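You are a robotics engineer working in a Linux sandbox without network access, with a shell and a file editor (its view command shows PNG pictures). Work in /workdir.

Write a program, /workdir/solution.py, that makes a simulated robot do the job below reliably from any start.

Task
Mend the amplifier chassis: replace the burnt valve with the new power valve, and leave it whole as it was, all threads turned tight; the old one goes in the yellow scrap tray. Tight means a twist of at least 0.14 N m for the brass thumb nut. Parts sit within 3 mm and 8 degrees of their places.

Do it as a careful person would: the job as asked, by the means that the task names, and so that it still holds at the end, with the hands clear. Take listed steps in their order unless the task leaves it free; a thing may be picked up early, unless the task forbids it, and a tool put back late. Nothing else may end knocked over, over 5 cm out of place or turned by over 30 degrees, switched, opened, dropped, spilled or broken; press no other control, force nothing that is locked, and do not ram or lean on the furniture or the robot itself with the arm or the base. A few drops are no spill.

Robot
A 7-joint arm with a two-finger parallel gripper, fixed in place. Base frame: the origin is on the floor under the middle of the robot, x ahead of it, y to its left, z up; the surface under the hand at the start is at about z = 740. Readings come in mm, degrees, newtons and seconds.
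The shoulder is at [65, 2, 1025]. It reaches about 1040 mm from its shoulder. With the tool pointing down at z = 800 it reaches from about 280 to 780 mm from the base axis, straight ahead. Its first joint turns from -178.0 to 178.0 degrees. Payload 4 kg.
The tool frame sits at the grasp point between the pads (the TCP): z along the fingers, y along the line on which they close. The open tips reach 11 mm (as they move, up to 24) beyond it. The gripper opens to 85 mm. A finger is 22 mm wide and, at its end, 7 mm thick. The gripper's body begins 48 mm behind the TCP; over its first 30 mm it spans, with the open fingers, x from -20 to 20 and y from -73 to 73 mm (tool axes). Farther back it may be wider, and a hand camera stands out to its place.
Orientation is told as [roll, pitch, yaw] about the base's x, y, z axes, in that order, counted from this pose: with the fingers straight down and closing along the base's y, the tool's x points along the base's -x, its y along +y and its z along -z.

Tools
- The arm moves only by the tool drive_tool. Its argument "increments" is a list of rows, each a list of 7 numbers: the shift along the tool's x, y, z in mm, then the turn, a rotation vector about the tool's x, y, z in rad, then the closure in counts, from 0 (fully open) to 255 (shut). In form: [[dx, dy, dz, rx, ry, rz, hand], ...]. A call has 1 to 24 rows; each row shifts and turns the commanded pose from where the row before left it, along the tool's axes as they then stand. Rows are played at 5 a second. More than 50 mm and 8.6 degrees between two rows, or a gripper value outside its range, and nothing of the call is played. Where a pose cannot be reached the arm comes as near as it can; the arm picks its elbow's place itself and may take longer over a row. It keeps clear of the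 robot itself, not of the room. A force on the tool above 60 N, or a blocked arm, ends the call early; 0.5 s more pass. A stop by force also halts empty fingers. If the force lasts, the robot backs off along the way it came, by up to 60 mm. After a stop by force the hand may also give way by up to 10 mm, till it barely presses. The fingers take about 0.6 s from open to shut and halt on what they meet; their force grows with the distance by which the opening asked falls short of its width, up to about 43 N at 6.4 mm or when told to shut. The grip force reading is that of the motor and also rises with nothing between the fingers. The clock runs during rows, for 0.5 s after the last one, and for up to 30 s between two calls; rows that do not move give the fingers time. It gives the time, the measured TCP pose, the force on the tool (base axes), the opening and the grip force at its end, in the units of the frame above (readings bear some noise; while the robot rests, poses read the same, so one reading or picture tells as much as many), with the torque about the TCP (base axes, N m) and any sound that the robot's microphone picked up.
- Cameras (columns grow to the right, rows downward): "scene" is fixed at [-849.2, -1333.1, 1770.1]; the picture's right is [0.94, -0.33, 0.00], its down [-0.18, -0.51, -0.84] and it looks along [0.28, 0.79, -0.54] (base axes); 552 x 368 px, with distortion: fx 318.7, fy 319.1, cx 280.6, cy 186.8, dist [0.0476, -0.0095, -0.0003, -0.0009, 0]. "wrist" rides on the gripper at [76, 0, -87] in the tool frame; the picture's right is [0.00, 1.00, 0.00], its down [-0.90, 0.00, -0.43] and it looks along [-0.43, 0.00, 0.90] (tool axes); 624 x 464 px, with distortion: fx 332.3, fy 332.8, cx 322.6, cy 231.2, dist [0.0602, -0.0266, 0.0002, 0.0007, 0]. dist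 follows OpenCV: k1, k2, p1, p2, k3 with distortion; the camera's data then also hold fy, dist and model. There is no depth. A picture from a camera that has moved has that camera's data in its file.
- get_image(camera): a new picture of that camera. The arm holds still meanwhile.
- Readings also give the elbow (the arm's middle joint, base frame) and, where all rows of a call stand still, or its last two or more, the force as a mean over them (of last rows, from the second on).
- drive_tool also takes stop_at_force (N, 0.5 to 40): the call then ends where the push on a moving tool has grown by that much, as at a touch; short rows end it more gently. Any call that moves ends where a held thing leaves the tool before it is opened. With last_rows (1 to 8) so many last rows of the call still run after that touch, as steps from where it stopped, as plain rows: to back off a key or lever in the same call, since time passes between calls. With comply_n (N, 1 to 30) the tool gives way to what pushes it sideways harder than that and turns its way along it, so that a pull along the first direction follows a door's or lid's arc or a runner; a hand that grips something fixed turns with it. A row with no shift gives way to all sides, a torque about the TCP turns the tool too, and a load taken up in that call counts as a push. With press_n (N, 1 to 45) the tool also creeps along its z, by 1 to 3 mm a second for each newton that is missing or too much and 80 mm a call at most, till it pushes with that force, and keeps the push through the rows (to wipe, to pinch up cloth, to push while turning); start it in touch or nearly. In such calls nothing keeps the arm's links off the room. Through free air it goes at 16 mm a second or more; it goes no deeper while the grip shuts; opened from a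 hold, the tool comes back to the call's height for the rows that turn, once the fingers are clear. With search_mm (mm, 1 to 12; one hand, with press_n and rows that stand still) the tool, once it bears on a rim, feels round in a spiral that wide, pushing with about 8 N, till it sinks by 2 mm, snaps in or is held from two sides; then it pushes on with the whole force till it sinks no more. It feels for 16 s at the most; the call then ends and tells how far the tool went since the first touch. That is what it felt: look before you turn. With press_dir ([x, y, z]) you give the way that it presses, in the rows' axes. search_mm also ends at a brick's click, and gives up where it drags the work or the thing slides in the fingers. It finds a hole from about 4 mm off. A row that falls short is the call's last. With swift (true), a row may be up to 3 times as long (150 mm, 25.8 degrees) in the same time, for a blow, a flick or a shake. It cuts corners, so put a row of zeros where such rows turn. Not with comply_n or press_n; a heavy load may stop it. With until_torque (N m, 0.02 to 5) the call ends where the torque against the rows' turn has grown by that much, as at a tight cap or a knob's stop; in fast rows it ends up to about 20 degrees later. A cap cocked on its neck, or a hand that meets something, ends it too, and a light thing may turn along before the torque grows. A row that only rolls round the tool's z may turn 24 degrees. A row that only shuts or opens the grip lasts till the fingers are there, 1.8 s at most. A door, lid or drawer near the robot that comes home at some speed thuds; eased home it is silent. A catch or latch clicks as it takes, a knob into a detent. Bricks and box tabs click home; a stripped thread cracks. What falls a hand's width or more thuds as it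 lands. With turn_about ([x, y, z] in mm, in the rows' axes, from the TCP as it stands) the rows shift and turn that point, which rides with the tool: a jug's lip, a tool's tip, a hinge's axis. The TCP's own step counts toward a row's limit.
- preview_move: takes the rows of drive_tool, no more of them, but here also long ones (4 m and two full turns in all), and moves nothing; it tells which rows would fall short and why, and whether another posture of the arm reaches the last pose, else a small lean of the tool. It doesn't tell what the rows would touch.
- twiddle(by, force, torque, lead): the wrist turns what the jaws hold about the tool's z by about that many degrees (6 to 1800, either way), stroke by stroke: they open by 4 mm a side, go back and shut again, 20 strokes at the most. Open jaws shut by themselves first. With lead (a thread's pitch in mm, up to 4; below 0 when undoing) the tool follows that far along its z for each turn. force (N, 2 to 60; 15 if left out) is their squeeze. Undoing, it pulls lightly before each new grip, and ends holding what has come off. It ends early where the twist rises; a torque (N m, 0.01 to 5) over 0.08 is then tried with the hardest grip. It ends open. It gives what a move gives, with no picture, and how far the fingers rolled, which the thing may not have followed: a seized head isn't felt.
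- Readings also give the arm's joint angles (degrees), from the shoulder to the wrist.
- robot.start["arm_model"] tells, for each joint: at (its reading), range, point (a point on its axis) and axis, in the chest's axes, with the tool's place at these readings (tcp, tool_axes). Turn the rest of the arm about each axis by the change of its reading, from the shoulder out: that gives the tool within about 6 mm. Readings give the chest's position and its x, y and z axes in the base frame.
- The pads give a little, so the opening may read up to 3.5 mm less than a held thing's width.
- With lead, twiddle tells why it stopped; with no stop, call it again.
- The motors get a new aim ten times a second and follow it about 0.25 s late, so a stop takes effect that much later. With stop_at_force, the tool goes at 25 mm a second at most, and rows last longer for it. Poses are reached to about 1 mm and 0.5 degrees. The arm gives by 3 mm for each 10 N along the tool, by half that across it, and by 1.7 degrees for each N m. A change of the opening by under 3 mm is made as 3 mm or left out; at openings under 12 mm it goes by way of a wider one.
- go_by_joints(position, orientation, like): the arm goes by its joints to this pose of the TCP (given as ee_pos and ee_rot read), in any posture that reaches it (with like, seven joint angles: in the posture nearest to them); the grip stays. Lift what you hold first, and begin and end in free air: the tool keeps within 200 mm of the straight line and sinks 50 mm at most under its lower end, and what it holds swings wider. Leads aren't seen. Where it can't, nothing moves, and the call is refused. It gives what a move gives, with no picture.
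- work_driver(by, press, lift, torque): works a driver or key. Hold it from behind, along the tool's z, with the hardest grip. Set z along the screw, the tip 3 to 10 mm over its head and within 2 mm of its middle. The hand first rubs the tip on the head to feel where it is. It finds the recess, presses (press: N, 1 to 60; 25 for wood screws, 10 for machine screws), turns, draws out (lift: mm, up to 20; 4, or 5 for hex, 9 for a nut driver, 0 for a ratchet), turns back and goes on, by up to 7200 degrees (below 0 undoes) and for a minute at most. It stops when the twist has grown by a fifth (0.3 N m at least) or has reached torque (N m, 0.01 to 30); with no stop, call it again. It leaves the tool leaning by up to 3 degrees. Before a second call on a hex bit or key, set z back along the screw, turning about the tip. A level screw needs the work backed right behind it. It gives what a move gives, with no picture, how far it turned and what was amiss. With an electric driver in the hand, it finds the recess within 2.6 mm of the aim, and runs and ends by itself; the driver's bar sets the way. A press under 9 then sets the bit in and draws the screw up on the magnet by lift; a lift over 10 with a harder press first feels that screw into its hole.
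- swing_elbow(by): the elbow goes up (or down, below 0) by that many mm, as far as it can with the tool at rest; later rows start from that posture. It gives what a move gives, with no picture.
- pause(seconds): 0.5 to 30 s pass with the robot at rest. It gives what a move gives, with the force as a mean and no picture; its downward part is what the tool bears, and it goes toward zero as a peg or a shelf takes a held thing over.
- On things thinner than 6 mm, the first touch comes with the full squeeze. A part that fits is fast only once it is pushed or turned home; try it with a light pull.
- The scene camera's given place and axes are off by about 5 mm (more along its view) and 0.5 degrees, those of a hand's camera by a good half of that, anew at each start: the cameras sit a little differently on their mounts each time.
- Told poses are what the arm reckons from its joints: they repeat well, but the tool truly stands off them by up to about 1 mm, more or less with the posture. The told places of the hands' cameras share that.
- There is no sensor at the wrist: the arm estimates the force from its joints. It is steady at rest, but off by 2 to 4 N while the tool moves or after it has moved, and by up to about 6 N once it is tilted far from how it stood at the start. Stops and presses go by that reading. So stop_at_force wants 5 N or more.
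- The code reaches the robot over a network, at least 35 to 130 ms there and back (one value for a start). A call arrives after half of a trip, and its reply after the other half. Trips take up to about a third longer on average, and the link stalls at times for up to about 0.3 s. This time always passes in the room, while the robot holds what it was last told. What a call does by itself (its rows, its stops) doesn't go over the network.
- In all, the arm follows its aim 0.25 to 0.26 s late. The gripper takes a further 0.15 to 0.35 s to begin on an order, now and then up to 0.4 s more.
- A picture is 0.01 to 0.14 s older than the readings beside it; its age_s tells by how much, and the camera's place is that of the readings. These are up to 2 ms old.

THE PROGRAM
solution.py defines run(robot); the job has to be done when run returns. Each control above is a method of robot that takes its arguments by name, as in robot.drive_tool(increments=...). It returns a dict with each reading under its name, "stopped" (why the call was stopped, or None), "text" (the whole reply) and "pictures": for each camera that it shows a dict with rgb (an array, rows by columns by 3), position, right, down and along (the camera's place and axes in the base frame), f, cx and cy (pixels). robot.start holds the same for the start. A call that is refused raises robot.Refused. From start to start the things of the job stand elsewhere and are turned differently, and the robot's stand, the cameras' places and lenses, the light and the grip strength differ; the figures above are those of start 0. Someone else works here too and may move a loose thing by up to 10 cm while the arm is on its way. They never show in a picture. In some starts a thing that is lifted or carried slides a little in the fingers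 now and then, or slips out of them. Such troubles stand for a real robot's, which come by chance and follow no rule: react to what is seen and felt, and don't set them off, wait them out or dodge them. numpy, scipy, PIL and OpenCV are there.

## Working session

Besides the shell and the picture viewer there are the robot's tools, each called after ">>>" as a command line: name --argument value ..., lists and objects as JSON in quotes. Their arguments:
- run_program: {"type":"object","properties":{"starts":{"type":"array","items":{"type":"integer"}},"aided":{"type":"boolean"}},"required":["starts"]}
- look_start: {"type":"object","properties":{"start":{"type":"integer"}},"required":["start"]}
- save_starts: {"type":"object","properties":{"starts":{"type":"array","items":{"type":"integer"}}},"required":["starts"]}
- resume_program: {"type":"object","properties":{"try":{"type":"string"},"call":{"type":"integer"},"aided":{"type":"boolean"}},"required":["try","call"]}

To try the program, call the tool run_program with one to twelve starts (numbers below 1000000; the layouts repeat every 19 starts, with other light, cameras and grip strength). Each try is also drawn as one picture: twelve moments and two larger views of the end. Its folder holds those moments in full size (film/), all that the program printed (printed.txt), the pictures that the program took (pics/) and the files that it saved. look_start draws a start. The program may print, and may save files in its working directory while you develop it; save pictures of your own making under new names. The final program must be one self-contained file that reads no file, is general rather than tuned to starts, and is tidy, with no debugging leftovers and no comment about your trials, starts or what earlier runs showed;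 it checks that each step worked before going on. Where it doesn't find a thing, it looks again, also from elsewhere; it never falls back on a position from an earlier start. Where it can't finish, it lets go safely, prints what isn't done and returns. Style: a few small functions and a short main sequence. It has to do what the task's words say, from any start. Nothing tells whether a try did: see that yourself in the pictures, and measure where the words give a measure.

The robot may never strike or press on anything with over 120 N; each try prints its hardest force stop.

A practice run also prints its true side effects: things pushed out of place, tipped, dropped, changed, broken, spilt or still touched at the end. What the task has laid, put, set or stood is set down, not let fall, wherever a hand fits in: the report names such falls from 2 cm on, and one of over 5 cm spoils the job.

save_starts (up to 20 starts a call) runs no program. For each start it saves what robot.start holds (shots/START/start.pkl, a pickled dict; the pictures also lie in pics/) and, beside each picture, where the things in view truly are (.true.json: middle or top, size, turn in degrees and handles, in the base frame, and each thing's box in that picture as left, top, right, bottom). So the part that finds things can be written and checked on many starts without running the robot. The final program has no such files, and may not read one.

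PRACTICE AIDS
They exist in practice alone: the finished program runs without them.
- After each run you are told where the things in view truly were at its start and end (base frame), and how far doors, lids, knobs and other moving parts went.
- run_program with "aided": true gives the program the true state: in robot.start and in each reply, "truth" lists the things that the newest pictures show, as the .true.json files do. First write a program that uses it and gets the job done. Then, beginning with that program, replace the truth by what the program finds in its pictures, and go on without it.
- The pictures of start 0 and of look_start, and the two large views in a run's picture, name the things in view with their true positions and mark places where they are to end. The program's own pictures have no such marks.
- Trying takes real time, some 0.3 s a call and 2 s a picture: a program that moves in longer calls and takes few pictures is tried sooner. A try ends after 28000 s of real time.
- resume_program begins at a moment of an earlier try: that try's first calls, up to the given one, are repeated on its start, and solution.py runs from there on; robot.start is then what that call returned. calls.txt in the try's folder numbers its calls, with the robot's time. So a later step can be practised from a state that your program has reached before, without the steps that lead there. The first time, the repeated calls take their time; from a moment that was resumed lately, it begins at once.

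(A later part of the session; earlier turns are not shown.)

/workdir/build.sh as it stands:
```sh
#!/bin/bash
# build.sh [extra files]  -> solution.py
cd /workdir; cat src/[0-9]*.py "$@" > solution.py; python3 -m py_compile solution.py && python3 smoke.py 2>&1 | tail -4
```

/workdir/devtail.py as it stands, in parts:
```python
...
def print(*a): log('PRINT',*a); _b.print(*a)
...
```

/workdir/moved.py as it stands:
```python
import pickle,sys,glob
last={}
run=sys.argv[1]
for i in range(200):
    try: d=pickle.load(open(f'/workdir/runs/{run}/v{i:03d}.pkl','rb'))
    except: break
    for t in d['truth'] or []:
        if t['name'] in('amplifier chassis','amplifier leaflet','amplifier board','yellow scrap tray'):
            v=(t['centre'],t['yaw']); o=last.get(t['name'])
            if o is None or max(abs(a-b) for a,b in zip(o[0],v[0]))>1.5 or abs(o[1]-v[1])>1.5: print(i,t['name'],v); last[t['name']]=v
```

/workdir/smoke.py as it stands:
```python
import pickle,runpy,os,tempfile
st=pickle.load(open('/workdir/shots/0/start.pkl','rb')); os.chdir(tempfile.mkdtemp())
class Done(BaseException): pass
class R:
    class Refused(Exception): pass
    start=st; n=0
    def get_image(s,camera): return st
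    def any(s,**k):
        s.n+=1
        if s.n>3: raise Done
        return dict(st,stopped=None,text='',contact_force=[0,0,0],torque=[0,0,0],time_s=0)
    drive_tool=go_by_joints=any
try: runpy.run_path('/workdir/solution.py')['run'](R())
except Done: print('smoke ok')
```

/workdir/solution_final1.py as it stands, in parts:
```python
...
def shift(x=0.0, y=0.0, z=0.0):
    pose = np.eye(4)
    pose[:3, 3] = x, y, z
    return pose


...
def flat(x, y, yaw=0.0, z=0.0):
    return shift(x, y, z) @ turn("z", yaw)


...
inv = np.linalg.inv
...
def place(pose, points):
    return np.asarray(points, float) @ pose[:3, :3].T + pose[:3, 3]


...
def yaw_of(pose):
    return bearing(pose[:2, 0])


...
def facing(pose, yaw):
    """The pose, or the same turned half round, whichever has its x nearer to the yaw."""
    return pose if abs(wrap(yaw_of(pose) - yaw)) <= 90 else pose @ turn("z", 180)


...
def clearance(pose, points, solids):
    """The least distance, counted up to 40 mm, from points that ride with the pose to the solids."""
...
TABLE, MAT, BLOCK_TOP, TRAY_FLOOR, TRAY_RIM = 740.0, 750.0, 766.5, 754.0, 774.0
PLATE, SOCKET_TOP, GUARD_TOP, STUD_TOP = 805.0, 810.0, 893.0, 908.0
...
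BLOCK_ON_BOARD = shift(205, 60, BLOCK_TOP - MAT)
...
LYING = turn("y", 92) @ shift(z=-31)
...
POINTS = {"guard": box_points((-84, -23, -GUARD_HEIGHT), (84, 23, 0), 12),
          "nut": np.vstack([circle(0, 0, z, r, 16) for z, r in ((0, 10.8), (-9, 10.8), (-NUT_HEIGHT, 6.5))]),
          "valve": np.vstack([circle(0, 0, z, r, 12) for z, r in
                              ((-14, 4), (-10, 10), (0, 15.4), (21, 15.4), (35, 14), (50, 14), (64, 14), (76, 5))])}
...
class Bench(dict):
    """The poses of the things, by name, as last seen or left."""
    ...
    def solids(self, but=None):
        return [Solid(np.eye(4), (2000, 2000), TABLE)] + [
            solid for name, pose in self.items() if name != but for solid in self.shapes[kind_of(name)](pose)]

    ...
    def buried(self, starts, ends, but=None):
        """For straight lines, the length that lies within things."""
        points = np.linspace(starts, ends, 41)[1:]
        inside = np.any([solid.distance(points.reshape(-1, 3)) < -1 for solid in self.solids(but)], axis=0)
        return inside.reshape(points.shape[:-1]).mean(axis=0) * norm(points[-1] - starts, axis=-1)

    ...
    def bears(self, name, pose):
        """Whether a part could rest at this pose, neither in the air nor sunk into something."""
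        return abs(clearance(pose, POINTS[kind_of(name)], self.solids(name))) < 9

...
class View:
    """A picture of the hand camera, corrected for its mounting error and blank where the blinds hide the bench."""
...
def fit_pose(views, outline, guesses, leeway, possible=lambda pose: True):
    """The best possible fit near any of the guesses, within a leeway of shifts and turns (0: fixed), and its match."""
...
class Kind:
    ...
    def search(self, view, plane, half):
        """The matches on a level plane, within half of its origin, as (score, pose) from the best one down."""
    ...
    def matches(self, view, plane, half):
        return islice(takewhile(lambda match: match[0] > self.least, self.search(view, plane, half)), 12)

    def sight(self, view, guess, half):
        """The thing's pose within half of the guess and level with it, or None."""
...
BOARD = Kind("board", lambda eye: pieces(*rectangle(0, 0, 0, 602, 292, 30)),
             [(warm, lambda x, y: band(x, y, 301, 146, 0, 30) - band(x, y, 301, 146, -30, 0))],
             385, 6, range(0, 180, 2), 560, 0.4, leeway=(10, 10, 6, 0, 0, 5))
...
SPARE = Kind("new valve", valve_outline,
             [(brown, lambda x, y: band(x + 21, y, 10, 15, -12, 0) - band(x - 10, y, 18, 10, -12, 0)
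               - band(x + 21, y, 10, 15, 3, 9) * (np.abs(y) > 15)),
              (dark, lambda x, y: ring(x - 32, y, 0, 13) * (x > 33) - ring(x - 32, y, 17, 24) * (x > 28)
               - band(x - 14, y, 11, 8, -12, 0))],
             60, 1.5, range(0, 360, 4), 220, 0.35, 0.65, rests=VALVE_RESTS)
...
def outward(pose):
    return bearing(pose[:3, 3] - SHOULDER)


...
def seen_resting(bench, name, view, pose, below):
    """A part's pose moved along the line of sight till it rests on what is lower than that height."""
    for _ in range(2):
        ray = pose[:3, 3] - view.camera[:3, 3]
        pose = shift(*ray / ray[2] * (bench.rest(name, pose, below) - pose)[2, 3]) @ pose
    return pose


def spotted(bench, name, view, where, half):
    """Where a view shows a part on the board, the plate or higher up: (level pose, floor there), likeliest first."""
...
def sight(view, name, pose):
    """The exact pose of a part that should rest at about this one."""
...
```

```bash
cd /workdir && cat > r315.py <<'E'
import json,cv2,numpy as np
from solution_final1 import *
np.set_printoptions(precision=2,suppress=True,linewidth=200)
def load(run,n):
    p=json.load(open(f'runs/{run}/pics/{n:03d}_wrist.json')); p['rgb']=cv2.imread(f'runs/{run}/pics/{n:03d}_wrist.png')[...,::-1].copy()
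    return View(p,np.zeros(6),[])
run='035_start315'
b=Bench()
v=load(run,4)
s,g=next(BOARD.search(v,shift(z=MAT),850)); board=BOARD.sight(v,g,60); board=facing(board,outward(board)-90)
print(board[:3,3],yaw_of(board))
b['board']=board
b['chassis']=flat(493,358,-28,PLATE); b['block']=board@BLOCK_ON_BOARD
b['tray']=flat(634,95,-46,770)
true=flat(819,278,-114,755)
print('valve on board',place(inv(board),true[:3,3]))
b['new valve']=flat(771,251,-152,765)@LYING
for n in (50,52,55,59,61,66,71,76,80):
    v=load(run,n)
    m=list(SPARE.matches(v,flat(771,251,0,765),150))
    print(n,[(round(s,2),p[:2,3].round().tolist(),round(yaw_of(p))) for s,p in m[:3]], 'best',[ (round(s,2),p[:2,3].round().tolist()) for s,p in islice(SPARE.search(v,flat(771,251,0,765),150),1)])
    sp=spotted(b,'new valve',v,flat(771,251,0,765),150)
    print('   spotted',[(p[:3,3].round().tolist(),round(yaw_of(p)),f) for p,f in sp])
    for s,p in m[:1]:
        lying=seen_resting(b,'new valve',v,p@LYING,760); pp=lying@inv(LYING)
        print('   rest',pp[:3,3],'buried',b.buried(pp[:3,3],v.camera[:3,3],'new valve'))
        pose,q=fit_pose([v],valve_outline,[pp@shift(x)@LYING for x in (0,-10,10)],SPARE.leeway); print('   fit',(pose@inv(LYING))[:3,3],yaw_of(pose@inv(LYING)),q,'bears',b.bears('new valve',pose), clearance(pose,POINTS['valve'],b.solids('new valve')))
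E
python3 r315.py
```

```text
[531.63 309.67 750.  ] -45.61694803346155
valve on board [223.63 183.23   5.  ]
50 [(np.float64(0.57), [819.0, 278.0], 152), (np.float64(0.4), [741.0, 392.0], -140), (np.float64(0.36), [754.0, 380.0], -140)] best [(np.float64(0.57), [819.0, 278.0])]
   spotted []
   rest [822.31 278.5  755.14] buried 23.59379115240708
   fit [821.13 280.78 755.14] 151.30524696692663 0.8194444444444444 bears False -24.565384806155535
52 [(np.float64(0.49), [820.0, 280.0], 148)] best [(np.float64(0.49), [820.0, 280.0])]
   spotted []
   rest [822.82 279.84 755.14] buried 16.542612150164103
   fit [821.56 280.69 755.14] 149.99240768192314 0.8472222222222222 bears False -25.309492901049765
55 [(np.float64(0.56), [814.0, 275.0], 144)] best [(np.float64(0.56), [814.0, 275.0])]
   spotted [([795.0, 274.0, 795.0], 148, 805.0), ([759.0, 364.0, 828.0], -12, 805.0), ([740.0, 386.0, 828.0], 84, 805.0)]
   rest [822.08 273.66 755.14] buried 20.276271473071443
   fit [815.95 276.08 755.14] 147.6404326542773 0.8333333333333334 bears False -21.224126549423232
59 [(np.float64(0.46), [813.0, 281.0], 148), (np.float64(0.36), [702.0, 221.0], 136), (np.float64(0.36), [621.0, 212.0], 76)] best [(np.float64(0.46), [813.0, 281.0])]
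   spotted [([702.0, 221.0, 765.0], 136, 750.0), ([621.0, 212.0, 765.0], 76, 750.0), ([647.0, 132.0, 789.0], 44, 805.0), ([633.0, 145.0, 789.0], 44, 805.0)]
   rest [815.04 280.4  755.14] buried 20.799911467342763
   fit [815.99 282.61 755.14] 147.59189815479124 0.8194444444444444 bears False -25.188010587734993
61 [(np.float64(0.51), [789.0, 298.0], -20), (np.float64(0.51), [816.0, 284.0], 152), (np.float64(0.48), [762.0, 282.0], -88)] best [(np.float64(0.51), [789.0, 298.0])]
   spotted [([762.0, 283.0, 765.0], -88, 750.0), ([759.0, 288.0, 794.0], -96, 805.0), ([785.0, 313.0, 828.0], -28, 805.0), ([789.0, 248.0, 765.0], -148, 750.0), ([732.0, 221.0, 765.0], 36, 750.0), ([774.0, 340.0, 828.0], 44, 805.0), ([759.0, 308.0, 822.0], -88, 805.0), ([792.0, 268.0, 822.0], -156, 805.0), ([763.0, 354.0, 828.0], 8, 805.0), ([605.0, 377.0, 877.0], 0, 893.0), ([597.0, 389.0, 877.0], 36, 893.0)]
   rest [788.93 295.32 755.14] buried 22.719749635054598
   fit [787.76 297.56 755.14] -21.189683073577815 0.5555555555555556 bears False -25.176224081136894
66 [(np.float64(0.47), [818.0, 276.0], 148), (np.float64(0.44), [786.0, 288.0], -20), (np.float64(0.4), [826.0, 318.0], 76)] best [(np.float64(0.47), [818.0, 276.0])]
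   spotted [([787.0, 288.0, 762.0], -20, 750.0), ([763.0, 303.0, 795.0], -28, 805.0), ([744.0, 271.0, 765.0], -128, 750.0), ([731.0, 296.0, 789.0], -116, 805.0)]
   rest [826.09 271.7  755.14] buried 23.853341813081926
   fit [815.51 276.62 755.14] 149.94756547475563 0.8333333333333334 bears False -22.18000777737919
71 [(np.float64(0.53), [816.0, 286.0], 148), (np.float64(0.52), [788.0, 300.0], -28), (np.float64(0.47), [783.0, 329.0], 40)] best [(np.float64(0.53), [816.0, 286.0])]
   spotted [([777.0, 260.0, 765.0], -164, 750.0), ([759.0, 287.0, 765.0], -116, 750.0), ([778.0, 321.0, 828.0], -32, 805.0), ([807.0, 235.0, 765.0], 180, 750.0), ([740.0, 305.0, 765.0], -88, 750.0), ([735.0, 331.0, 820.0], -84, 805.0), ([777.0, 283.0, 822.0], -172, 805.0), ([772.0, 343.0, 828.0], 32, 805.0), ([741.0, 315.0, 817.0], -96, 805.0), ([758.0, 359.0, 828.0], 8, 805.0), ([609.0, 387.0, 877.0], -36, 893.0), ([728.0, 393.0, 828.0], 76, 805.0)]
   rest [819.48 281.18 755.14] buried 24.234176386404762
   fit [815.19 283.38 755.14] 148.42207231324338 0.8333333333333334 bears False -25.111937629424077
76 [(np.float64(0.47), [818.0, 276.0], 148), (np.float64(0.44), [844.0, 308.0], 44), (np.float64(0.44), [783.0, 292.0], -24)] best [(np.float64(0.47), [818.0, 276.0])]
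   spotted [([789.0, 287.0, 757.0], -24, 750.0), ([726.0, 304.0, 789.0], -116, 805.0), ([755.0, 311.0, 795.0], -28, 805.0), ([742.0, 274.0, 765.0], -128, 750.0), ([738.0, 288.0, 789.0], -144, 805.0), ([866.0, 245.0, 755.0], -36, 750.0), ([722.0, 347.0, 793.0], -32, 805.0)]
   rest [827.75 269.71 755.14] buried 27.01865197580702
   fit [814.63 278.29 755.14] 148.27487477180387 0.8055555555555556 bears False -22.936628547846354
80 [(np.float64(0.47), [818.0, 281.0], 148)] best [(np.float64(0.47), [818.0, 281.0])]
   spotted []
   rest [819.09 281.26 755.14] buried 22.608993434194225
   fit [819.21 283.16 755.14] 147.8975912563919 0.875 bears False -25.519935467897653
```

```bash
cd /workdir && cat truths.py; python3 - <<'E'
import glob,json,pickle,numpy as np
from dev import *
seen={}
for f in sorted(glob.glob('shots/*/pics/*.true.json'))+sorted(glob.glob('shots/*/*.true.json')):
    d=json.load(open(f))
    T=d if isinstance(d,list) else d.get('things',d)
    lf=[t for t in T if 'leaflet' in t['name']]; bd=[t for t in T if 'board' in t['name']]
    if lf:
        print(f,lf[0],bd[:1]); break
E
grep -n "leaflet" -r src/
```

```text
import json,numpy as np
def things(i):
    th={}
    for c in ('wrist','scene'):
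        for t in json.load(open(f'shots/{i}/pics/000_{c}.true.json'))['things']:
            th[(t['name'],tuple(t.get('centre',t.get('top'))))]=t
    out={}
    for (n,c),t in th.items():
        if n=='power valve' and c[2]<820: n='spare'
        out.setdefault(n,[]).append((np.array(c),t['yaw']))
    return out
if __name__=='__main__':
    import cv2
    W=np.full((4*330,5*380,3),255,np.uint8)
    for i in range(19):
        t=things(i); tr,y=t['yellow scrap tray inside'][0]
        if i==6: y=-44
        a=np.radians(y); B=np.array([[np.cos(a),-np.sin(a)],[np.sin(a),np.cos(a)]])
        o=tr[:2]-B@[222,-75]
        f=lambda p: B.T@(np.array(p[:2])-o)
        ch,cy=t['amplifier chassis'][0]; sp,sy=t['spare'][0]
        blk=o+B@[205,60]
        print(i,'sh',f([60,0]).round(),'ch',f(ch).round(),cy-y,'spare',f(sp).round(),sp[2],(sy-y+180)%360-180,'dist blk %.0f sp %.0f ch %.0f tray %.0f'%tuple(np.linalg.norm(p[:2]-[60,0]) for p in (blk,sp,ch,tr)))
        px=lambda p:(int(i%5*380+190+p[0]*.4),int(i//5*330+90-p[1]*.4))
        def box(c,yaw,sx,sy,col):
            a=np.radians(yaw);M=np.array([[np.cos(a),-np.sin(a)],[np.sin(a),np.cos(a)]])
            cv2.polylines(W,[np.array([px(c+M@[u*sx/2,v*sy/2]) for u,v in((1,1),(1,-1),(-1,-1),(-1,1))])],True,col,1)
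        box(np.zeros(2),0,610,300,(0,0,0));box(f(ch),cy-y,260,155,(255,0,0));box(f(tr),0,130,100,(0,200,200));box(np.array([205,60]),0,46,46,(0,100,200))
        cv2.circle(W,px(f(sp)),6,(0,0,255),1);cv2.circle(W,px(f([60,0])),6,(0,0,0),-1);cv2.circle(W,px(f([60,0])),int(700*.4),(200,200,200),1)
        cv2.putText(W,str(i),px((-400,150)),0,.6,(0,0,0))
    cv2.imwrite('pics/a.png',W)
shots/19/pics/000_scene.true.json {'name': 'amplifier leaflet', 'centre': [714.0, -222.0, 873.0], 'size': [420.0, 193.0, 265.0], 'yaw': -90.0, 'tilt': 0, 'foot_top_z': [740.0, 1005.0], 'box': [431, 130, 532, 211]} [{'name': 'amplifier board', 'centre': [450.0, -210.0, 753.0], 'size': [610.0, 300.0, 27.0], 'yaw': -90.0, 'tilt': 0, 'foot_top_z': [740.0, 767.0], 'box': [377, 167, 499, 235]}]
src/25_parts.py:49:    """The mat, and the leaflet that leans back behind it."""
src/25_parts.py:50:    leaflet = [Solid(board @ shift(12, 275 + 19 * i), (225, 105), 780 + 33 * i) for i in range(8)]
src/25_parts.py:51:    return [Solid(board, (303, 148), MAT), *leaflet]
```

```bash
cd /workdir && grep -n "" runs/035_start313/calls.txt | sed -n 150,215p | awk '{printf "%s %s %s | ", $1,$2,$4} NR%5==0{print ""}'; ls runs/035_start313/pics/*_wrist.png | xargs -n1 basename | cut -c1-3 | tr '\n' ' '; python3 - <<'E'
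import glob,cv2,numpy as np
fs=sorted(glob.glob('/workdir/runs/035_start313/pics/*_wrist.png'))
print(len(fs))
fs=fs[30:60]
ims=[]
for f in fs:
    im=cv2.resize(cv2.imread(f),(312,232),interpolation=cv2.INTER_AREA)
    cv2.putText(im,f.split('/')[-1][:3],(5,22),0,0.8,(0,255,0),2); ims.append(im)
cv2.imwrite('/tmp/m313.png',np.vstack([np.hstack(ims[i:i+5]) for i in range(0,30,5)]))
E
```

```text
150:150 458.9 drive_tool | 151:151 463.6 go_by_joints | 152:152 463.7 get_image | 153:153 466.9 drive_tool | 154:154 470.6 drive_tool | 
155:155 470.6 get_image | 156:156 473.1 drive_tool | 157:157 475.0 go_by_joints | 158:158 478.3 go_by_joints | 159:159 479.7 go_by_joints | 
160:160 480.7 drive_tool | 161:161 480.9 get_image | 162:162 481.9 drive_tool | 163:163 482.8 go_by_joints | 164:164 482.9 get_image | 
165:165 485.5 drive_tool | 166:166 486.9 drive_tool | 167:167 488.4 drive_tool | 168:168 493.1 go_by_joints | 169:169 493.2 get_image | 
170:170 496.5 drive_tool | 171:171 499.4 drive_tool | 172:172 499.5 get_image | 173:173 501.2 drive_tool | 174:174 503.1 go_by_joints | 
175:175 506.5 go_by_joints | 176:176 507.9 go_by_joints | 177:177 508.9 drive_tool | 178:178 509.0 get_image | 179:179 510.2 drive_tool | 
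180:180 511.1 go_by_joints | 181:181 511.2 get_image | 182:182 513.5 drive_tool | 183:183 515.1 drive_tool | 184:184 517.2 drive_tool | 
185:185 519.1 drive_tool | 186:186 520.5 go_by_joints | 187:187 524.2 go_by_joints | 188:188 525.7 go_by_joints | 189:189 526.5 drive_tool | 
190:190 526.6 get_image | 191:191 528.9 drive_tool | 192:192 531.3 drive_tool | 193:193 532.7 drive_tool | 194:194 534.1 drive_tool | 
195:195 536.0 drive_tool | 196:196 536.1 get_image | 197:197 538.0 drive_tool | 198:198 538.1 get_image | 199:199 546.3 drive_tool | 
200:200 549.9 go_by_joints | 201:201 550.9 drive_tool | 202:202 551.0 get_image | 203:203 552.8 drive_tool | 204:204 567.7 go_by_joints | 
205:205 568.7 drive_tool | 206:206 568.8 get_image | 207:207 570.0 drive_tool | 208:208 571.0 drive_tool | 209:209 572.0 drive_tool | 
210:210 572.2 get_image | 211:211 573.3 drive_tool | 212:212 574.1 go_by_joints | 213:213 574.2 get_image | 214:214 576.5 drive_tool | 
215:215 578.1 drive_tool | 000 001 004 006 009 012 014 017 019 023 028 031 036 043 046 056 068 079 081 087 090 114 120 123 147 154 157 169 172 174 179 182 187 190 197 200 205 208 215 218 227 234 236 240 245 249 252 259 265 272 275 277 280 285 288 295 303 310 313 319 343 349 352 358 381 383 385 67
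```

View /tmp/m313.png

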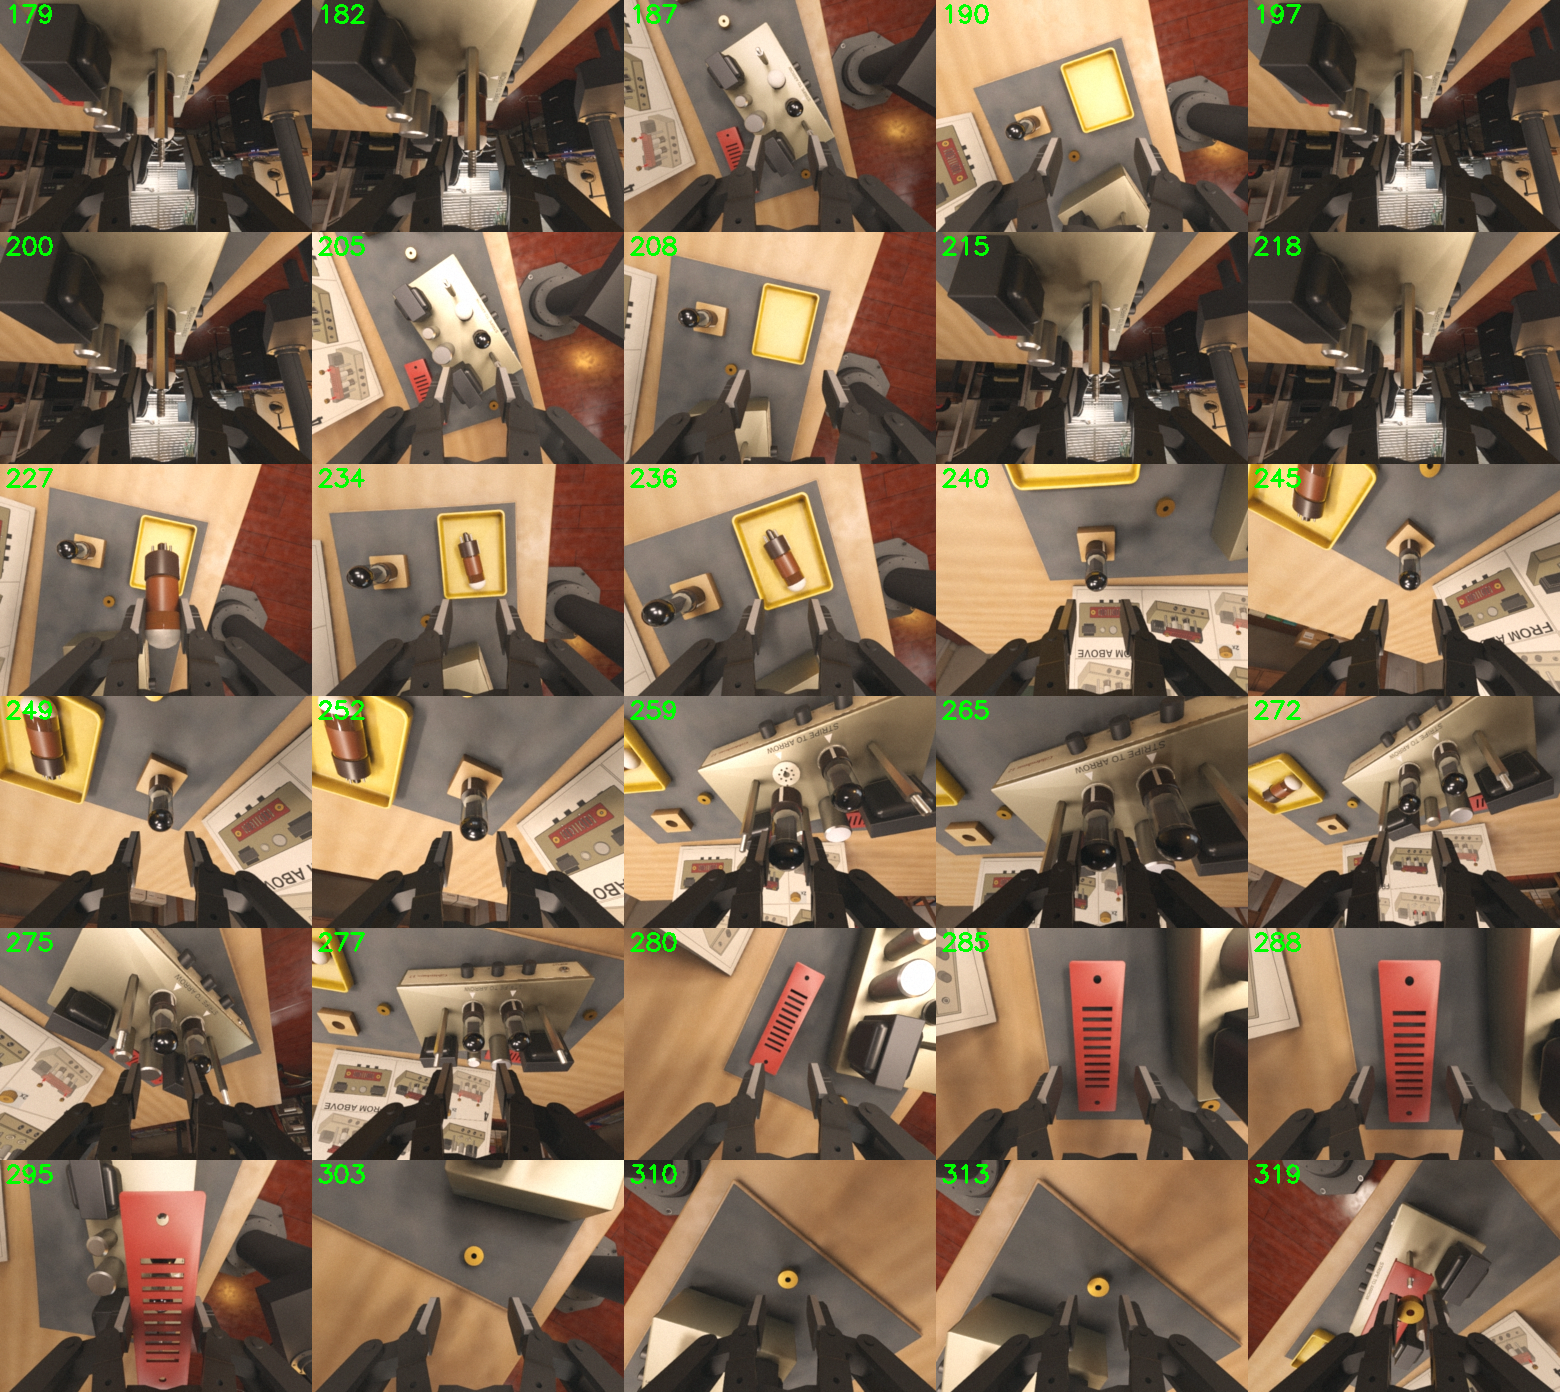

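```bash
cd /workdir && ./build.sh devtail.py && python3 - <<'E'
import glob,json,pickle,numpy as np
from dev import *
from collections import defaultdict
seen=defaultdict(dict)
for f in sorted(glob.glob('shots/*/pics/*.true.json')):
    i=int(f.split('/')[1])%19
    for t in json.load(open(f))['things']:
        if 'leaflet' in t['name'] or t['name']=='amplifier board': seen[i][t['name']]=t
for f in sorted(glob.glob('runs/0[23]*/v00[0-3].pkl')):
    d=pickle.load(open(f,'rb')); i=int(f.split('start')[1].split('/')[0])%19
    for t in d['truth'] or []:
        if 'leaflet' in t['name'] or t['name']=='amplifier board': seen[i].setdefault(t['name'],t)
out={}
for i in sorted(seen):
    s=seen[i]
    if len(s)==2:
        b,l=s['amplifier board'],s['amplifier leaflet']
        B=flat(*b['centre'][:2],b['yaw']); L=flat(*l['centre'][:2],l['yaw'])
        r=inv(B)@L; print(i,r[:2,3].round(),round(yaw_of(r)),l['size'],l['foot_top_z']); out[i]=(B,L)
pickle.dump(out,open('leaf.pkl','wb'))
E
```

```text
Trouble: the arm fell short of its pose.
smoke ok
0 [ 12. 264.] 0 [420.0, 193.0, 265.0] [740.0, 1005.0]
1 [-99. 312.] 5 [420.0, 193.0, 265.0] [740.0, 1005.0]
2 [ 20. 277.] -3 [420.0, 193.0, 265.0] [740.0, 1005.0]
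3 [ 38. 274.] 0 [420.0, 193.0, 265.0] [740.0, 1005.0]
4 [-20. 272.] 1 [420.0, 193.0, 265.0] [740.0, 1005.0]
5 [110. 296.] -8 [420.0, 193.0, 265.0] [740.0, 1005.0]
6 [ -8. 290.] 6 [420.0, 193.0, 265.0] [740.0, 1005.0]
7 [-81. 286.] 1 [420.0, 193.0, 265.0] [740.0, 1005.0]
8 [ 41. 286.] -6 [420.0, 193.0, 265.0] [740.0, 1005.0]
9 [ 57. 281.] -3 [420.0, 193.0, 265.0] [740.0, 1005.0]
10 [-52. 280.] -3 [420.0, 193.0, 265.0] [740.0, 1005.0]
11 [-25. 295.] -4 [420.0, 193.0, 265.0] [740.0, 1005.0]
12 [-41. 296.] 6 [420.0, 193.0, 265.0] [740.0, 1005.0]
13 [-32. 286.] -3 [420.0, 193.0, 265.0] [740.0, 1005.0]
14 [-45. 284.] -5 [420.0, 193.0, 265.0] [740.0, 1005.0]
15 [ -4. 304.] 5 [420.0, 193.0, 265.0] [740.0, 1005.0]
16 [-81. 288.] 6 [420.0, 193.0, 265.0] [740.0, 1005.0]
17 [-22. 275.] 3 [420.0, 193.0, 265.0] [740.0, 1005.0]
18 [ 19. 296.] 2 [420.0, 193.0, 265.0] [740.0, 1005.0]
```

>>> run_program --starts '[313,323,320]' --aided true

```text
start 313: the program ran to its end; ended at 913 s after 312 calls; force stops 0; side effects: none; picture: runs/036_start313/film.png
truly, at the start (base frame, mm): amplifier chassis middle [388.0, 383.0, 829.0], turned -28.0 degrees; red valve guard middle [378.0, 363.0, 885.0], turned -28.0 degrees; power valve middle [353.0, 376.0, 841.0], turned -28.0 degrees; power valve middle [725.0, 301.0, 765.0], turned -5.0 degrees; brass thumb nut middle [316.0, 396.0, 900.0], turned -28.0 degrees; brass thumb nut middle [440.0, 331.0, 900.0], turned -28.0 degrees; burnt valve middle [402.0, 350.0, 841.0], turned -28.0 degrees; yellow scrap tray inside top [584.0, 168.0, 754.0], turned -42.0 degrees
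truly, at the end (base frame, mm): amplifier chassis middle [387.0, 382.0, 829.0], turned -28.0 degrees; red valve guard middle [377.0, 362.0, 885.0], turned -28.0 degrees; power valve middle [352.0, 375.0, 841.0], turned -28.0 degrees; power valve middle [402.0, 349.0, 841.0], turned -28.0 degrees; brass thumb nut middle [315.0, 395.0, 900.0], turned 56.0 degrees; brass thumb nut middle [439.0, 330.0, 900.0], turned -119.0 degrees; burnt valve middle [581.0, 175.0, 769.0], turned 70.0 degrees; yellow scrap tray inside top [584.0, 167.0, 754.0], turned -42.0 degrees; amplifier board middle [468.0, 371.0, 753.0], turned -42.0 degrees; yellow scrap tray middle [584.0, 167.0, 762.0], turned -42.0 degrees; amplifier leaflet middle [698.0, 542.0, 873.0], turned -45.0 degrees
truly, parts that move: brown carton right bottom flap turns from 90 (shut) to 0 (open) degrees: 1 at the start, 1 to 1 on the way, 1 at the end; brown carton left bottom flap turns from 90 (shut) to 0 (open) degrees: -1.1 at the start, -1.1 to -1.1 on the way, -1.1 at the end; brown carton front bottom flap turns from 90 (shut) to 0 (open) degrees: 0.2 at the start, 0.2 to 0.2 on the way, 0.2 at the end
The amplifier is mended.

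start 323: the program ran to its end; ended at 843 s after 272 calls; force stops 0; side effects: none; picture: runs/036_start323/film.png
truly, at the start (base frame, mm): amplifier chassis middle [426.0, -92.0, 829.0], turned -125.0 degrees; red valve guard middle [408.0, -80.0, 885.0], turned -125.0 degrees; power valve middle [424.0, -57.0, 841.0], turned -125.0 degrees; power valve middle [510.0, -415.0, 798.0], turned -90.0 degrees; brass thumb nut middle [447.0, -22.0, 900.0], turned -125.0 degrees; brass thumb nut middle [368.0, -137.0, 900.0], turned -125.0 degrees; burnt valve middle [392.0, -103.0, 841.0], turned -125.0 degrees; yellow scrap tray inside top [375.0, -432.0, 754.0], turned -90.0 degrees
truly, at the end (base frame, mm): amplifier chassis middle [427.0, -93.0, 829.0], turned -125.0 degrees; red valve guard middle [409.0, -80.0, 885.0], turned -125.0 degrees; power valve middle [424.0, -57.0, 841.0], turned -125.0 degrees; power valve middle [391.0, -102.0, 841.0], turned -125.0 degrees; brass thumb nut middle [448.0, -22.0, 900.0], turned -165.0 degrees; brass thumb nut middle [368.0, -137.0, 900.0], turned 173.0 degrees; burnt valve middle [378.0, -431.0, 769.0], turned 150.0 degrees; yellow scrap tray inside top [376.0, -432.0, 754.0], turned -90.0 degrees; amplifier board middle [451.0, -210.0, 753.0], turned -90.0 degrees; amplifier leaflet middle [714.0, -222.0, 873.0], turned -90.0 degrees; yellow scrap tray middle [376.0, -432.0, 762.0], turned -90.0 degrees
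truly, parts that move: brown carton left bottom flap turns from 90 (shut) to 0 (open) degrees: -1.1 at the start, -1.1 to -1.1 on the way, -1.1 at the end; brown carton right bottom flap turns from 90 (shut) to 0 (open) degrees: 1 at the start, 1 to 1 on the way, 1 at the end; brown carton front bottom flap turns from 90 (shut) to 0 (open) degrees: 0.2 at the start, 0.2 to 0.2 on the way, 0.2 at the end
The amplifier is mended.

start 320: the program ran to its end; ended at 955 s after 319 calls; force stops 0; side effects: none; picture: runs/036_start320/film.png
truly, at the start (base frame, mm): amplifier chassis middle [547.0, -414.0, 829.0], turned -97.0 degrees; red valve guard middle [525.0, -412.0, 885.0], turned -97.0 degrees; power valve middle [528.0, -384.0, 841.0], turned -97.0 degrees; power valve middle [408.0, -757.0, 765.0], turned 88.0 degrees; brass thumb nut middle [533.0, -342.0, 900.0], turned -97.0 degrees; burnt valve middle [521.0, -440.0, 841.0], turned -97.0 degrees; yellow scrap tray inside top [278.0, -606.0, 754.0], turned -135.0 degrees
truly, at the end (base frame, mm): amplifier chassis middle [548.0, -416.0, 829.0], turned -97.0 degrees; red valve guard middle [526.0, -413.0, 885.0], turned -97.0 degrees; power valve middle [528.0, -385.0, 841.0], turned -97.0 degrees; power valve middle [522.0, -441.0, 841.0], turned -97.0 degrees; brass thumb nut middle [533.0, -343.0, 900.0], turned -120.0 degrees; brass thumb nut middle [517.0, -482.0, 900.0], turned -148.0 degrees; burnt valve middle [286.0, -609.0, 769.0], turned -52.0 degrees; yellow scrap tray inside top [278.0, -607.0, 754.0], turned -135.0 degrees; amplifier board middle [488.0, -503.0, 753.0], turned -135.0 degrees; amplifier leaflet middle [749.0, -649.0, 873.0], turned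 -129.0 degrees; yellow scrap tray middle [278.0, -607.0, 762.0], turned -135.0 degrees
truly, parts that move: brown carton right bottom flap turns from 90 (shut) to 0 (open) degrees: 1 at the start, 1 to 1 on the way, 1 at the end
The amplifier is mended.
```

```bash
cd /workdir && grep -n "scrap" runs/036_start313/log.txt | head -30 | cut -c1-260; grep -n -B3 -A8 "reach_for<take<scrap" runs/036_start313/log.txt | grep SIGHT; echo; grep -n "plug_in\|snap" runs/036_start323/log.txt | cut -c1-240;  grep -n "plug_in\|snap" runs/036_start320/log.txt | cut -c1-240
```

```text
160:  [look 29] reach_for<take<scrap<remove_burnt_valve
164:  [look 30] reach_for<take<scrap<remove_burnt_valve
167:    t459 W377 grip<take<scrap [410.6, 344.6, 874.8] [-0.2, -44.9, 152.4] F [6.0, -2.3, 1.9] Tz 0.0 w 28.1 q [23, 53, 0, 71, -33, 86, -39] 
176:    t476 W393 move<put_down<scrap [551.6, 189.4, 779.2] [-0.1, 45.6, 148.4] F [0.2, 0.5, 2.7] Tz 0.01 w 28.1 q [78, 62, 51, 111, 5, 11, -87] stopped in row 9: the force on the tool changed by as much as was asked; the commanded pose now lies on the row's l
161-      SIGHT burnt valve q 0.75 off 2.6
165-      SIGHT burnt valve q 0.75 off 0.3

161:  [look 30] check_load<plug_in<fit_spare
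164:    t441 W357 move<touch_down<plug_in [389.0, -98.6, 890.2] [-0.8, -20.9, -54.2] F [0.1, -2.0, 0.4] Tz -0.05 w 27.5 q [0, 11, 2, 132, 37, 27, 95] stopped in row 8: the force on the tool changed by as much as was asked; the commanded pos
165:    t444 W359 press<push_home<plug_in [390.1, -98.6, 880.2] [-0.7, -21.5, -54.3] F [-5.7, -5.3, 33.2] Tz 0.26 w 27.5 q [2, 13, 4, 134, 41, 25, 90] heard: snap
167:  [look 31] check_load<push_home<plug_in<fit_spare
170:    t449 W367 grip<release<plug_in [388.1, -98.1, 881.2] [0.1, -23.1, -54.2] F [-1.0, -0.5, 0.5] Tz -0.11 w 35.8 q [5, 12, 6, 136, 46, 23, 85] 
218:  [look 41] check_load<plug_in<fit_spare
221:    t558 W455 move<touch_down<plug_in [512.4, -439.2, 872.4] [0.2, -45.9, -7.4] F [0.6, 0.3, -0.4] Tz 0.07 w 28.0 q [-65, 42, -7, 100, -77, 31, -58] stopped in row 10: the force on the tool changed by as much as was asked; the commanded
222:    t560 W458 press<push_home<plug_in [513.1, -439.1, 865.2] [-0.3, -46.8, -6.7] F [-8.7, 7.1, 30.0] Tz 0.05 w 28.0 q [-66, 43, -9, 100, -80, 30, -54] heard: snap
224:  [look 42] check_load<push_home<plug_in<fit_spare
227:    t564 W464 grip<release<plug_in [512.5, -439.7, 866.1] [0.7, -47.3, -7.4] F [0.0, 0.2, -0.1] Tz 0.09 w 37.4 q [-67, 43, -9, 100, -80, 31, -54] 
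```

```bash
cd /workdir && python3 - <<'E'
import glob,cv2,numpy as np
for run,lo,hi in (('035_start323',30,60),):
    fs=sorted(glob.glob(f'/workdir/runs/{run}/pics/*_wrist.png'))[lo:hi]
    ims=[]
    for f in fs:
        im=cv2.resize(cv2.imread(f),(312,232),interpolation=cv2.INTER_AREA)
        cv2.putText(im,f.split('/')[-1][:3],(5,22),0,0.8,(0,255,0),2); ims.append(im)
    while len(ims)%5: ims.append(ims[-1]*0)
    cv2.imwrite('/tmp/m.png',np.vstack([np.hstack(ims[i:i+5]) for i in range(0,len(ims),5)]))
E
```

```text
(no output)
```

View /tmp/m.png

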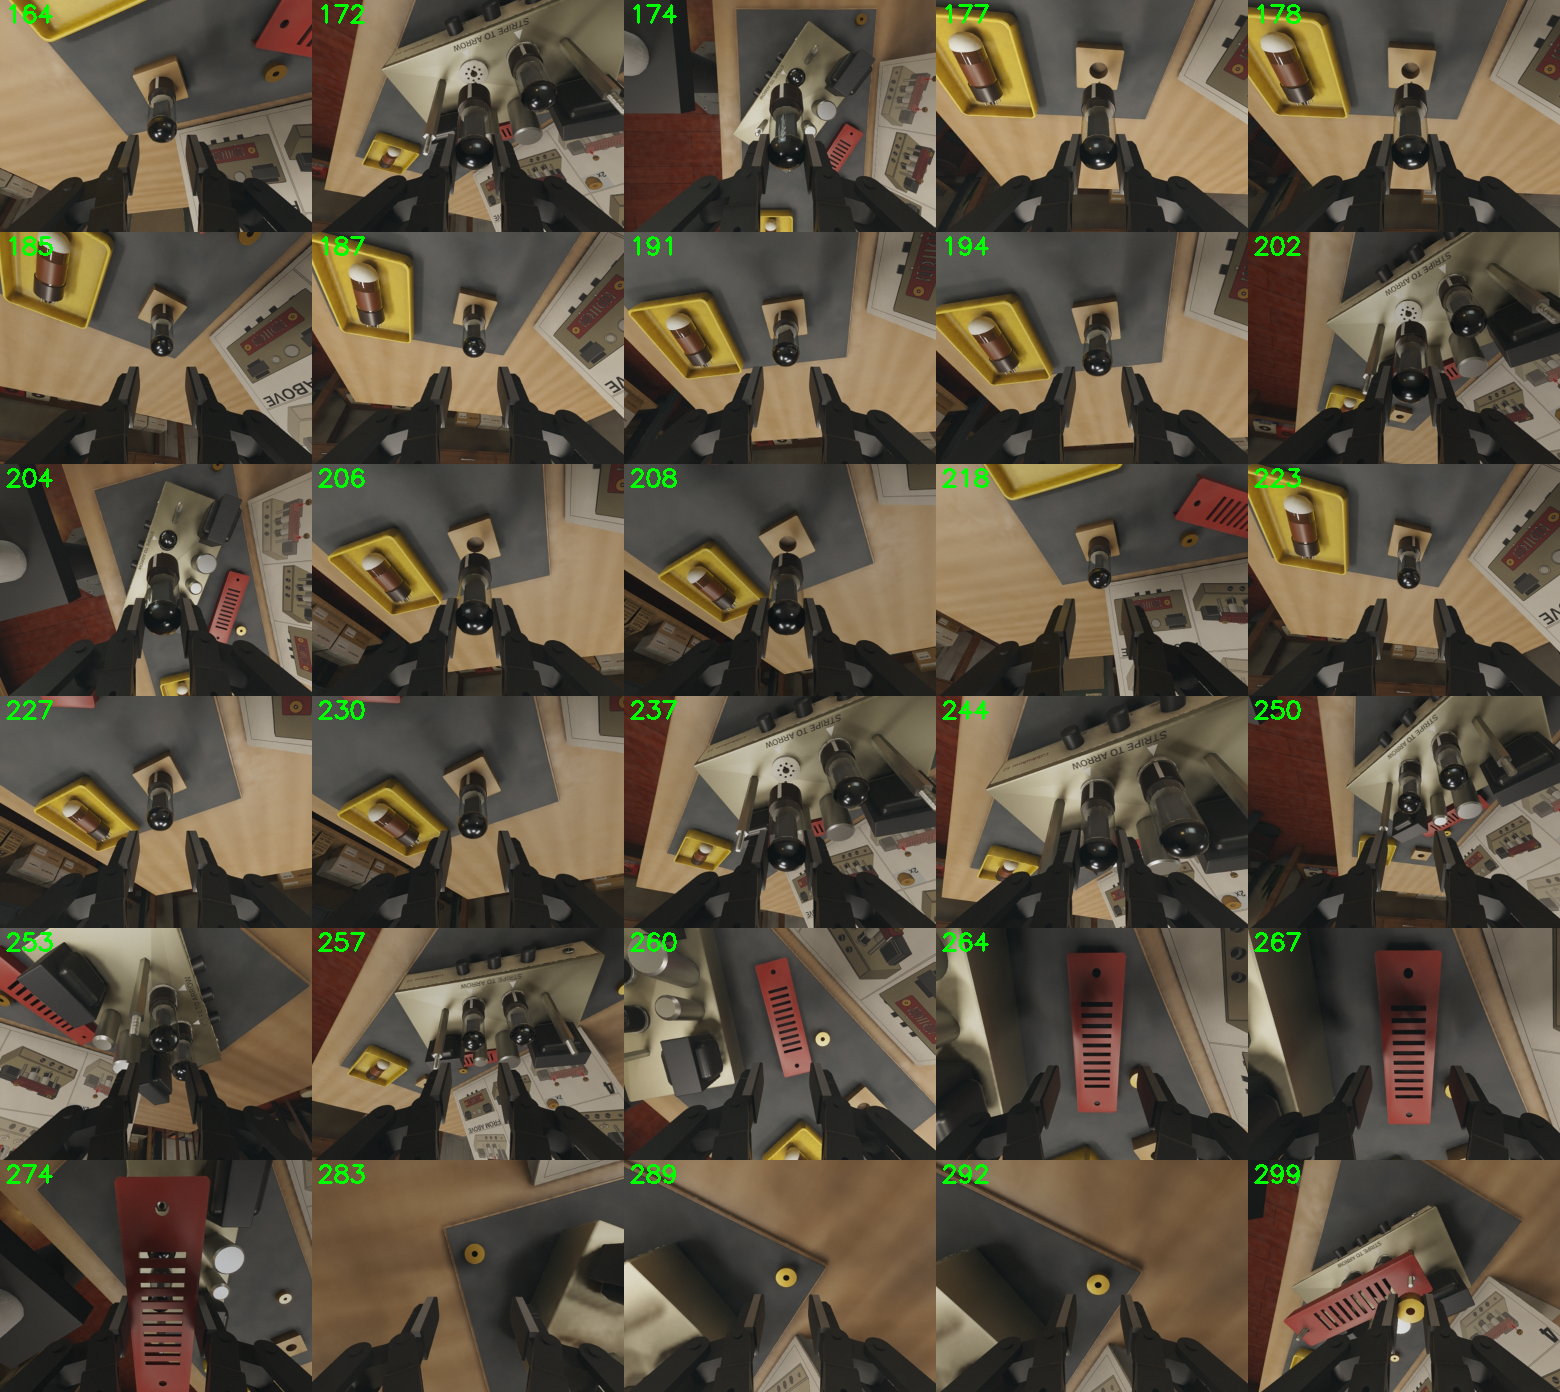

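```bash
cd /workdir && cat > solution.py <<'E'
def run(robot):
    print(robot.start["text"])
    r = robot.get_image(camera="wrist")
    r = robot.pause(seconds=1)
    print(r["text"])
E
sed -n 152,170p runs/036_start313/log.txt | cut -c1-220; python3 moved.py 2>&1 | tail -20
```

```text
    t438 W360 grip<plan_grasp<lay_out [402.8, 513.2, 920.2] [0.1, 17.4, -74.9] F [0.4, -2.2, 1.3] Tz -0.17 w 59.2 q [45, 40, -7, 73, -11, 56, 60] 
    t440 W361 move<travel<view_of [388.1, 317.2, 987.8] [0.1, 17.8, -75.0] F [1.6, -1.4, 1.1] Tz 0.0 w 59.2 q [25, 19, -8, 97, -16, 58, 78] 
  [look 27] view_of<tell_valves_apart
    t443 W364 move<travel<view_of [555.2, 132.0, 963.1] [-0.2, 17.5, -120.3] F [-0.7, -1.7, -1.6] Tz -0.07 w 59.2 q [10, 24, 6, 93, -21, 53, 66] 
  [look 28] view_of<lookouts<find<find_tray
    t445 W366 grip<plan_grasp<reach_for [554.8, 131.8, 963.4] [0.0, 17.5, -120.1] F [-1.4, -0.2, -0.7] Tz -0.07 w 36.0 q [11, 24, 6, 94, -21, 53, 66] 
    t452 W369 by_joints<swing<travel [445.8, 326.1, 957.2] [-0.3, -45.0, 152.6] F [2.5, -4.5, -1.4] Tz -0.38 w 36.0 q [21, 51, 0, 60, -33, 100, -45] 
    t453 W369 move<travel<reach_for [445.5, 326.3, 911.4] [-0.4, -45.2, 152.7] F [2.0, -2.3, -0.9] Tz -0.03 w 36.0 q [21, 54, 0, 62, -32, 95, -41] 
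  [look 29] reach_for<take<scrap<remove_burnt_valve
      SIGHT burnt valve q 0.75 off 2.6
    t454 W372 move<settle<reach_for [432.3, 332.0, 899.9] [-0.4, -45.1, 152.7] F [0.7, -1.6, -0.8] Tz 0.05 w 36.0 q [22, 53, 0, 66, -32, 92, -41] 
    t455 W373 by_joints<settle<reach_for [432.6, 331.9, 899.8] [-0.4, -45.0, 152.7] F [0.8, -1.7, -1.0] Tz 0.04 w 36.0 q [22, 53, 0, 66, -32, 92, -41] 
  [look 30] reach_for<take<scrap<remove_burnt_valve
      SIGHT burnt valve q 0.75 off 0.3
    t458 W375 move<reach_for<take [410.5, 344.1, 874.7] [-0.5, -45.0, 152.7] F [4.5, -4.1, 1.4] Tz -0.11 w 36.0 q [23, 53, 0, 71, -33, 86, -39] 
    t459 W377 grip<take<scrap [410.6, 344.6, 874.8] [-0.2, -44.9, 152.4] F [6.0, -2.3, 1.9] Tz 0.0 w 28.1 q [23, 53, 0, 71, -33, 86, -39] 
    t461 W379 move<lift<take [408.6, 345.1, 896.8] [0.2, -45.0, 152.2] F [-0.5, -4.4, -5.3] Tz -0.56 w 28.1 q [23, 51, 0, 71, -33, 89, -41] heard: pop
    t463 W381 move<go_up<travel [408.2, 344.3, 1011.1] [0.2, -45.0, 152.2] F [-0.3, -1.1, 0.2] Tz -0.07 w 28.1 q [23, 44, -1, 63, -33, 101, -50] 
    t464 W382 by_joints<<genexpr><swing [398.7, 339.8, 1122.2] [-13.3, -35.2, 160.9] F [0.1, -1.4, -2.2] Tz -0.23 w 28.1 q [23, 30, -1, 63, -33, 101, -50] 
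Traceback (most recent call last):
  File "/workdir/moved.py", line 3, in <module>
    run=sys.argv[1]
        ~~~~~~~~^^^
IndexError: list index out of range
```

>>> resume_program --try "035_start313" --call 165 --aided true

```text
start 313: the program ran to its end; ended at 483 s after 2 calls; force stops 0; side effects: va chassis is still touched; picture: runs/037_start313/film.png
truly, at the start (base frame, mm): amplifier chassis middle [388.0, 383.0, 829.0], turned -28.0 degrees; red valve guard middle [378.0, 363.0, 885.0], turned -28.0 degrees; power valve middle [353.0, 376.0, 841.0], turned -28.0 degrees; power valve middle [725.0, 301.0, 765.0], turned -5.0 degrees; brass thumb nut middle [316.0, 396.0, 900.0], turned -28.0 degrees; brass thumb nut middle [440.0, 331.0, 900.0], turned -28.0 degrees; burnt valve middle [402.0, 350.0, 841.0], turned -28.0 degrees; yellow scrap tray inside top [584.0, 168.0, 754.0], turned -42.0 degrees
truly, at the end (base frame, mm): amplifier chassis middle [388.0, 383.0, 829.0], turned -28.0 degrees; red valve guard middle [391.0, 559.0, 759.0], turned -42.0 degrees; power valve middle [353.0, 376.0, 841.0], turned -28.0 degrees; brass thumb nut middle [237.0, 506.0, 756.0], turned 54.0 degrees; burnt valve middle [402.0, 350.0, 841.0], turned -28.0 degrees; yellow scrap tray inside top [584.0, 168.0, 754.0], turned -42.0 degrees; amplifier board middle [468.0, 371.0, 753.0], turned -42.0 degrees; yellow scrap tray middle [584.0, 168.0, 762.0], turned -42.0 degrees; amplifier leaflet middle [698.0, 542.0, 873.0], turned -45.0 degrees
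truly, parts that move: brown carton right bottom flap turns from 90 (shut) to 0 (open) degrees: 1 at the start, 1 to 1 on the way, 1 at the end; brown carton left bottom flap turns from 90 (shut) to 0 (open) degrees: -1.1 at the start, -1.1 to -1.1 on the way, -1.1 at the end; brown carton front bottom flap turns from 90 (shut) to 0 (open) degrees: 0.2 at the start, 0.2 to 0.2 on the way, 0.2 at the end
time_s: 481.5
ee_pos: [411.9, 343.4, 872.9]
ee_rot: [-0.7, -44.7, 152.7]
contact_force: [2.5, -3.1, 1.3]
torque: [0.36, 0.2, -0.12]
gripper_width: 36.0
grip_force: 0.0
joint angles: [22.6, 53.6, -2.2, 71.9, -32.3, 86.0, -40.4]
elbow: [375.1, 125.0, 1275.0]
joints allow a turn about the tool's z of: [150.0, -280.0]
chest position: [-0.0, -0.0, 1024.6]
chest axes: [[1.0, 0.0, 0.0], [0.0, 1.0, 0.0], [0.0, 0.0, 1.0]]
stopped in row 8: the force on the tool changed by as much as was asked; the commanded pose now lies on the row's line, as far along as the tool got
time_s: 483.4
ee_pos: [412.0, 343.4, 873.1]
ee_rot: [0.0, -44.8, 152.2]
contact_force: [1.9, -3.4, 0.2]
mean force: [1.93, -3.47, 0.1]
torque: [0.4, 0.21, -0.16]
gripper_width: 36.0
grip_force: 0.1
joint angles: [22.8, 53.8, -2.1, 71.4, -32.2, 86.4, -40.9]
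elbow: [375.1, 126.0, 1274.0]
chest position: [-0.0, -0.0, 1024.6]
chest axes: [[1.0, 0.0, 0.0], [0.0, 1.0, 0.0], [0.0, 0.0, 1.0]]
```

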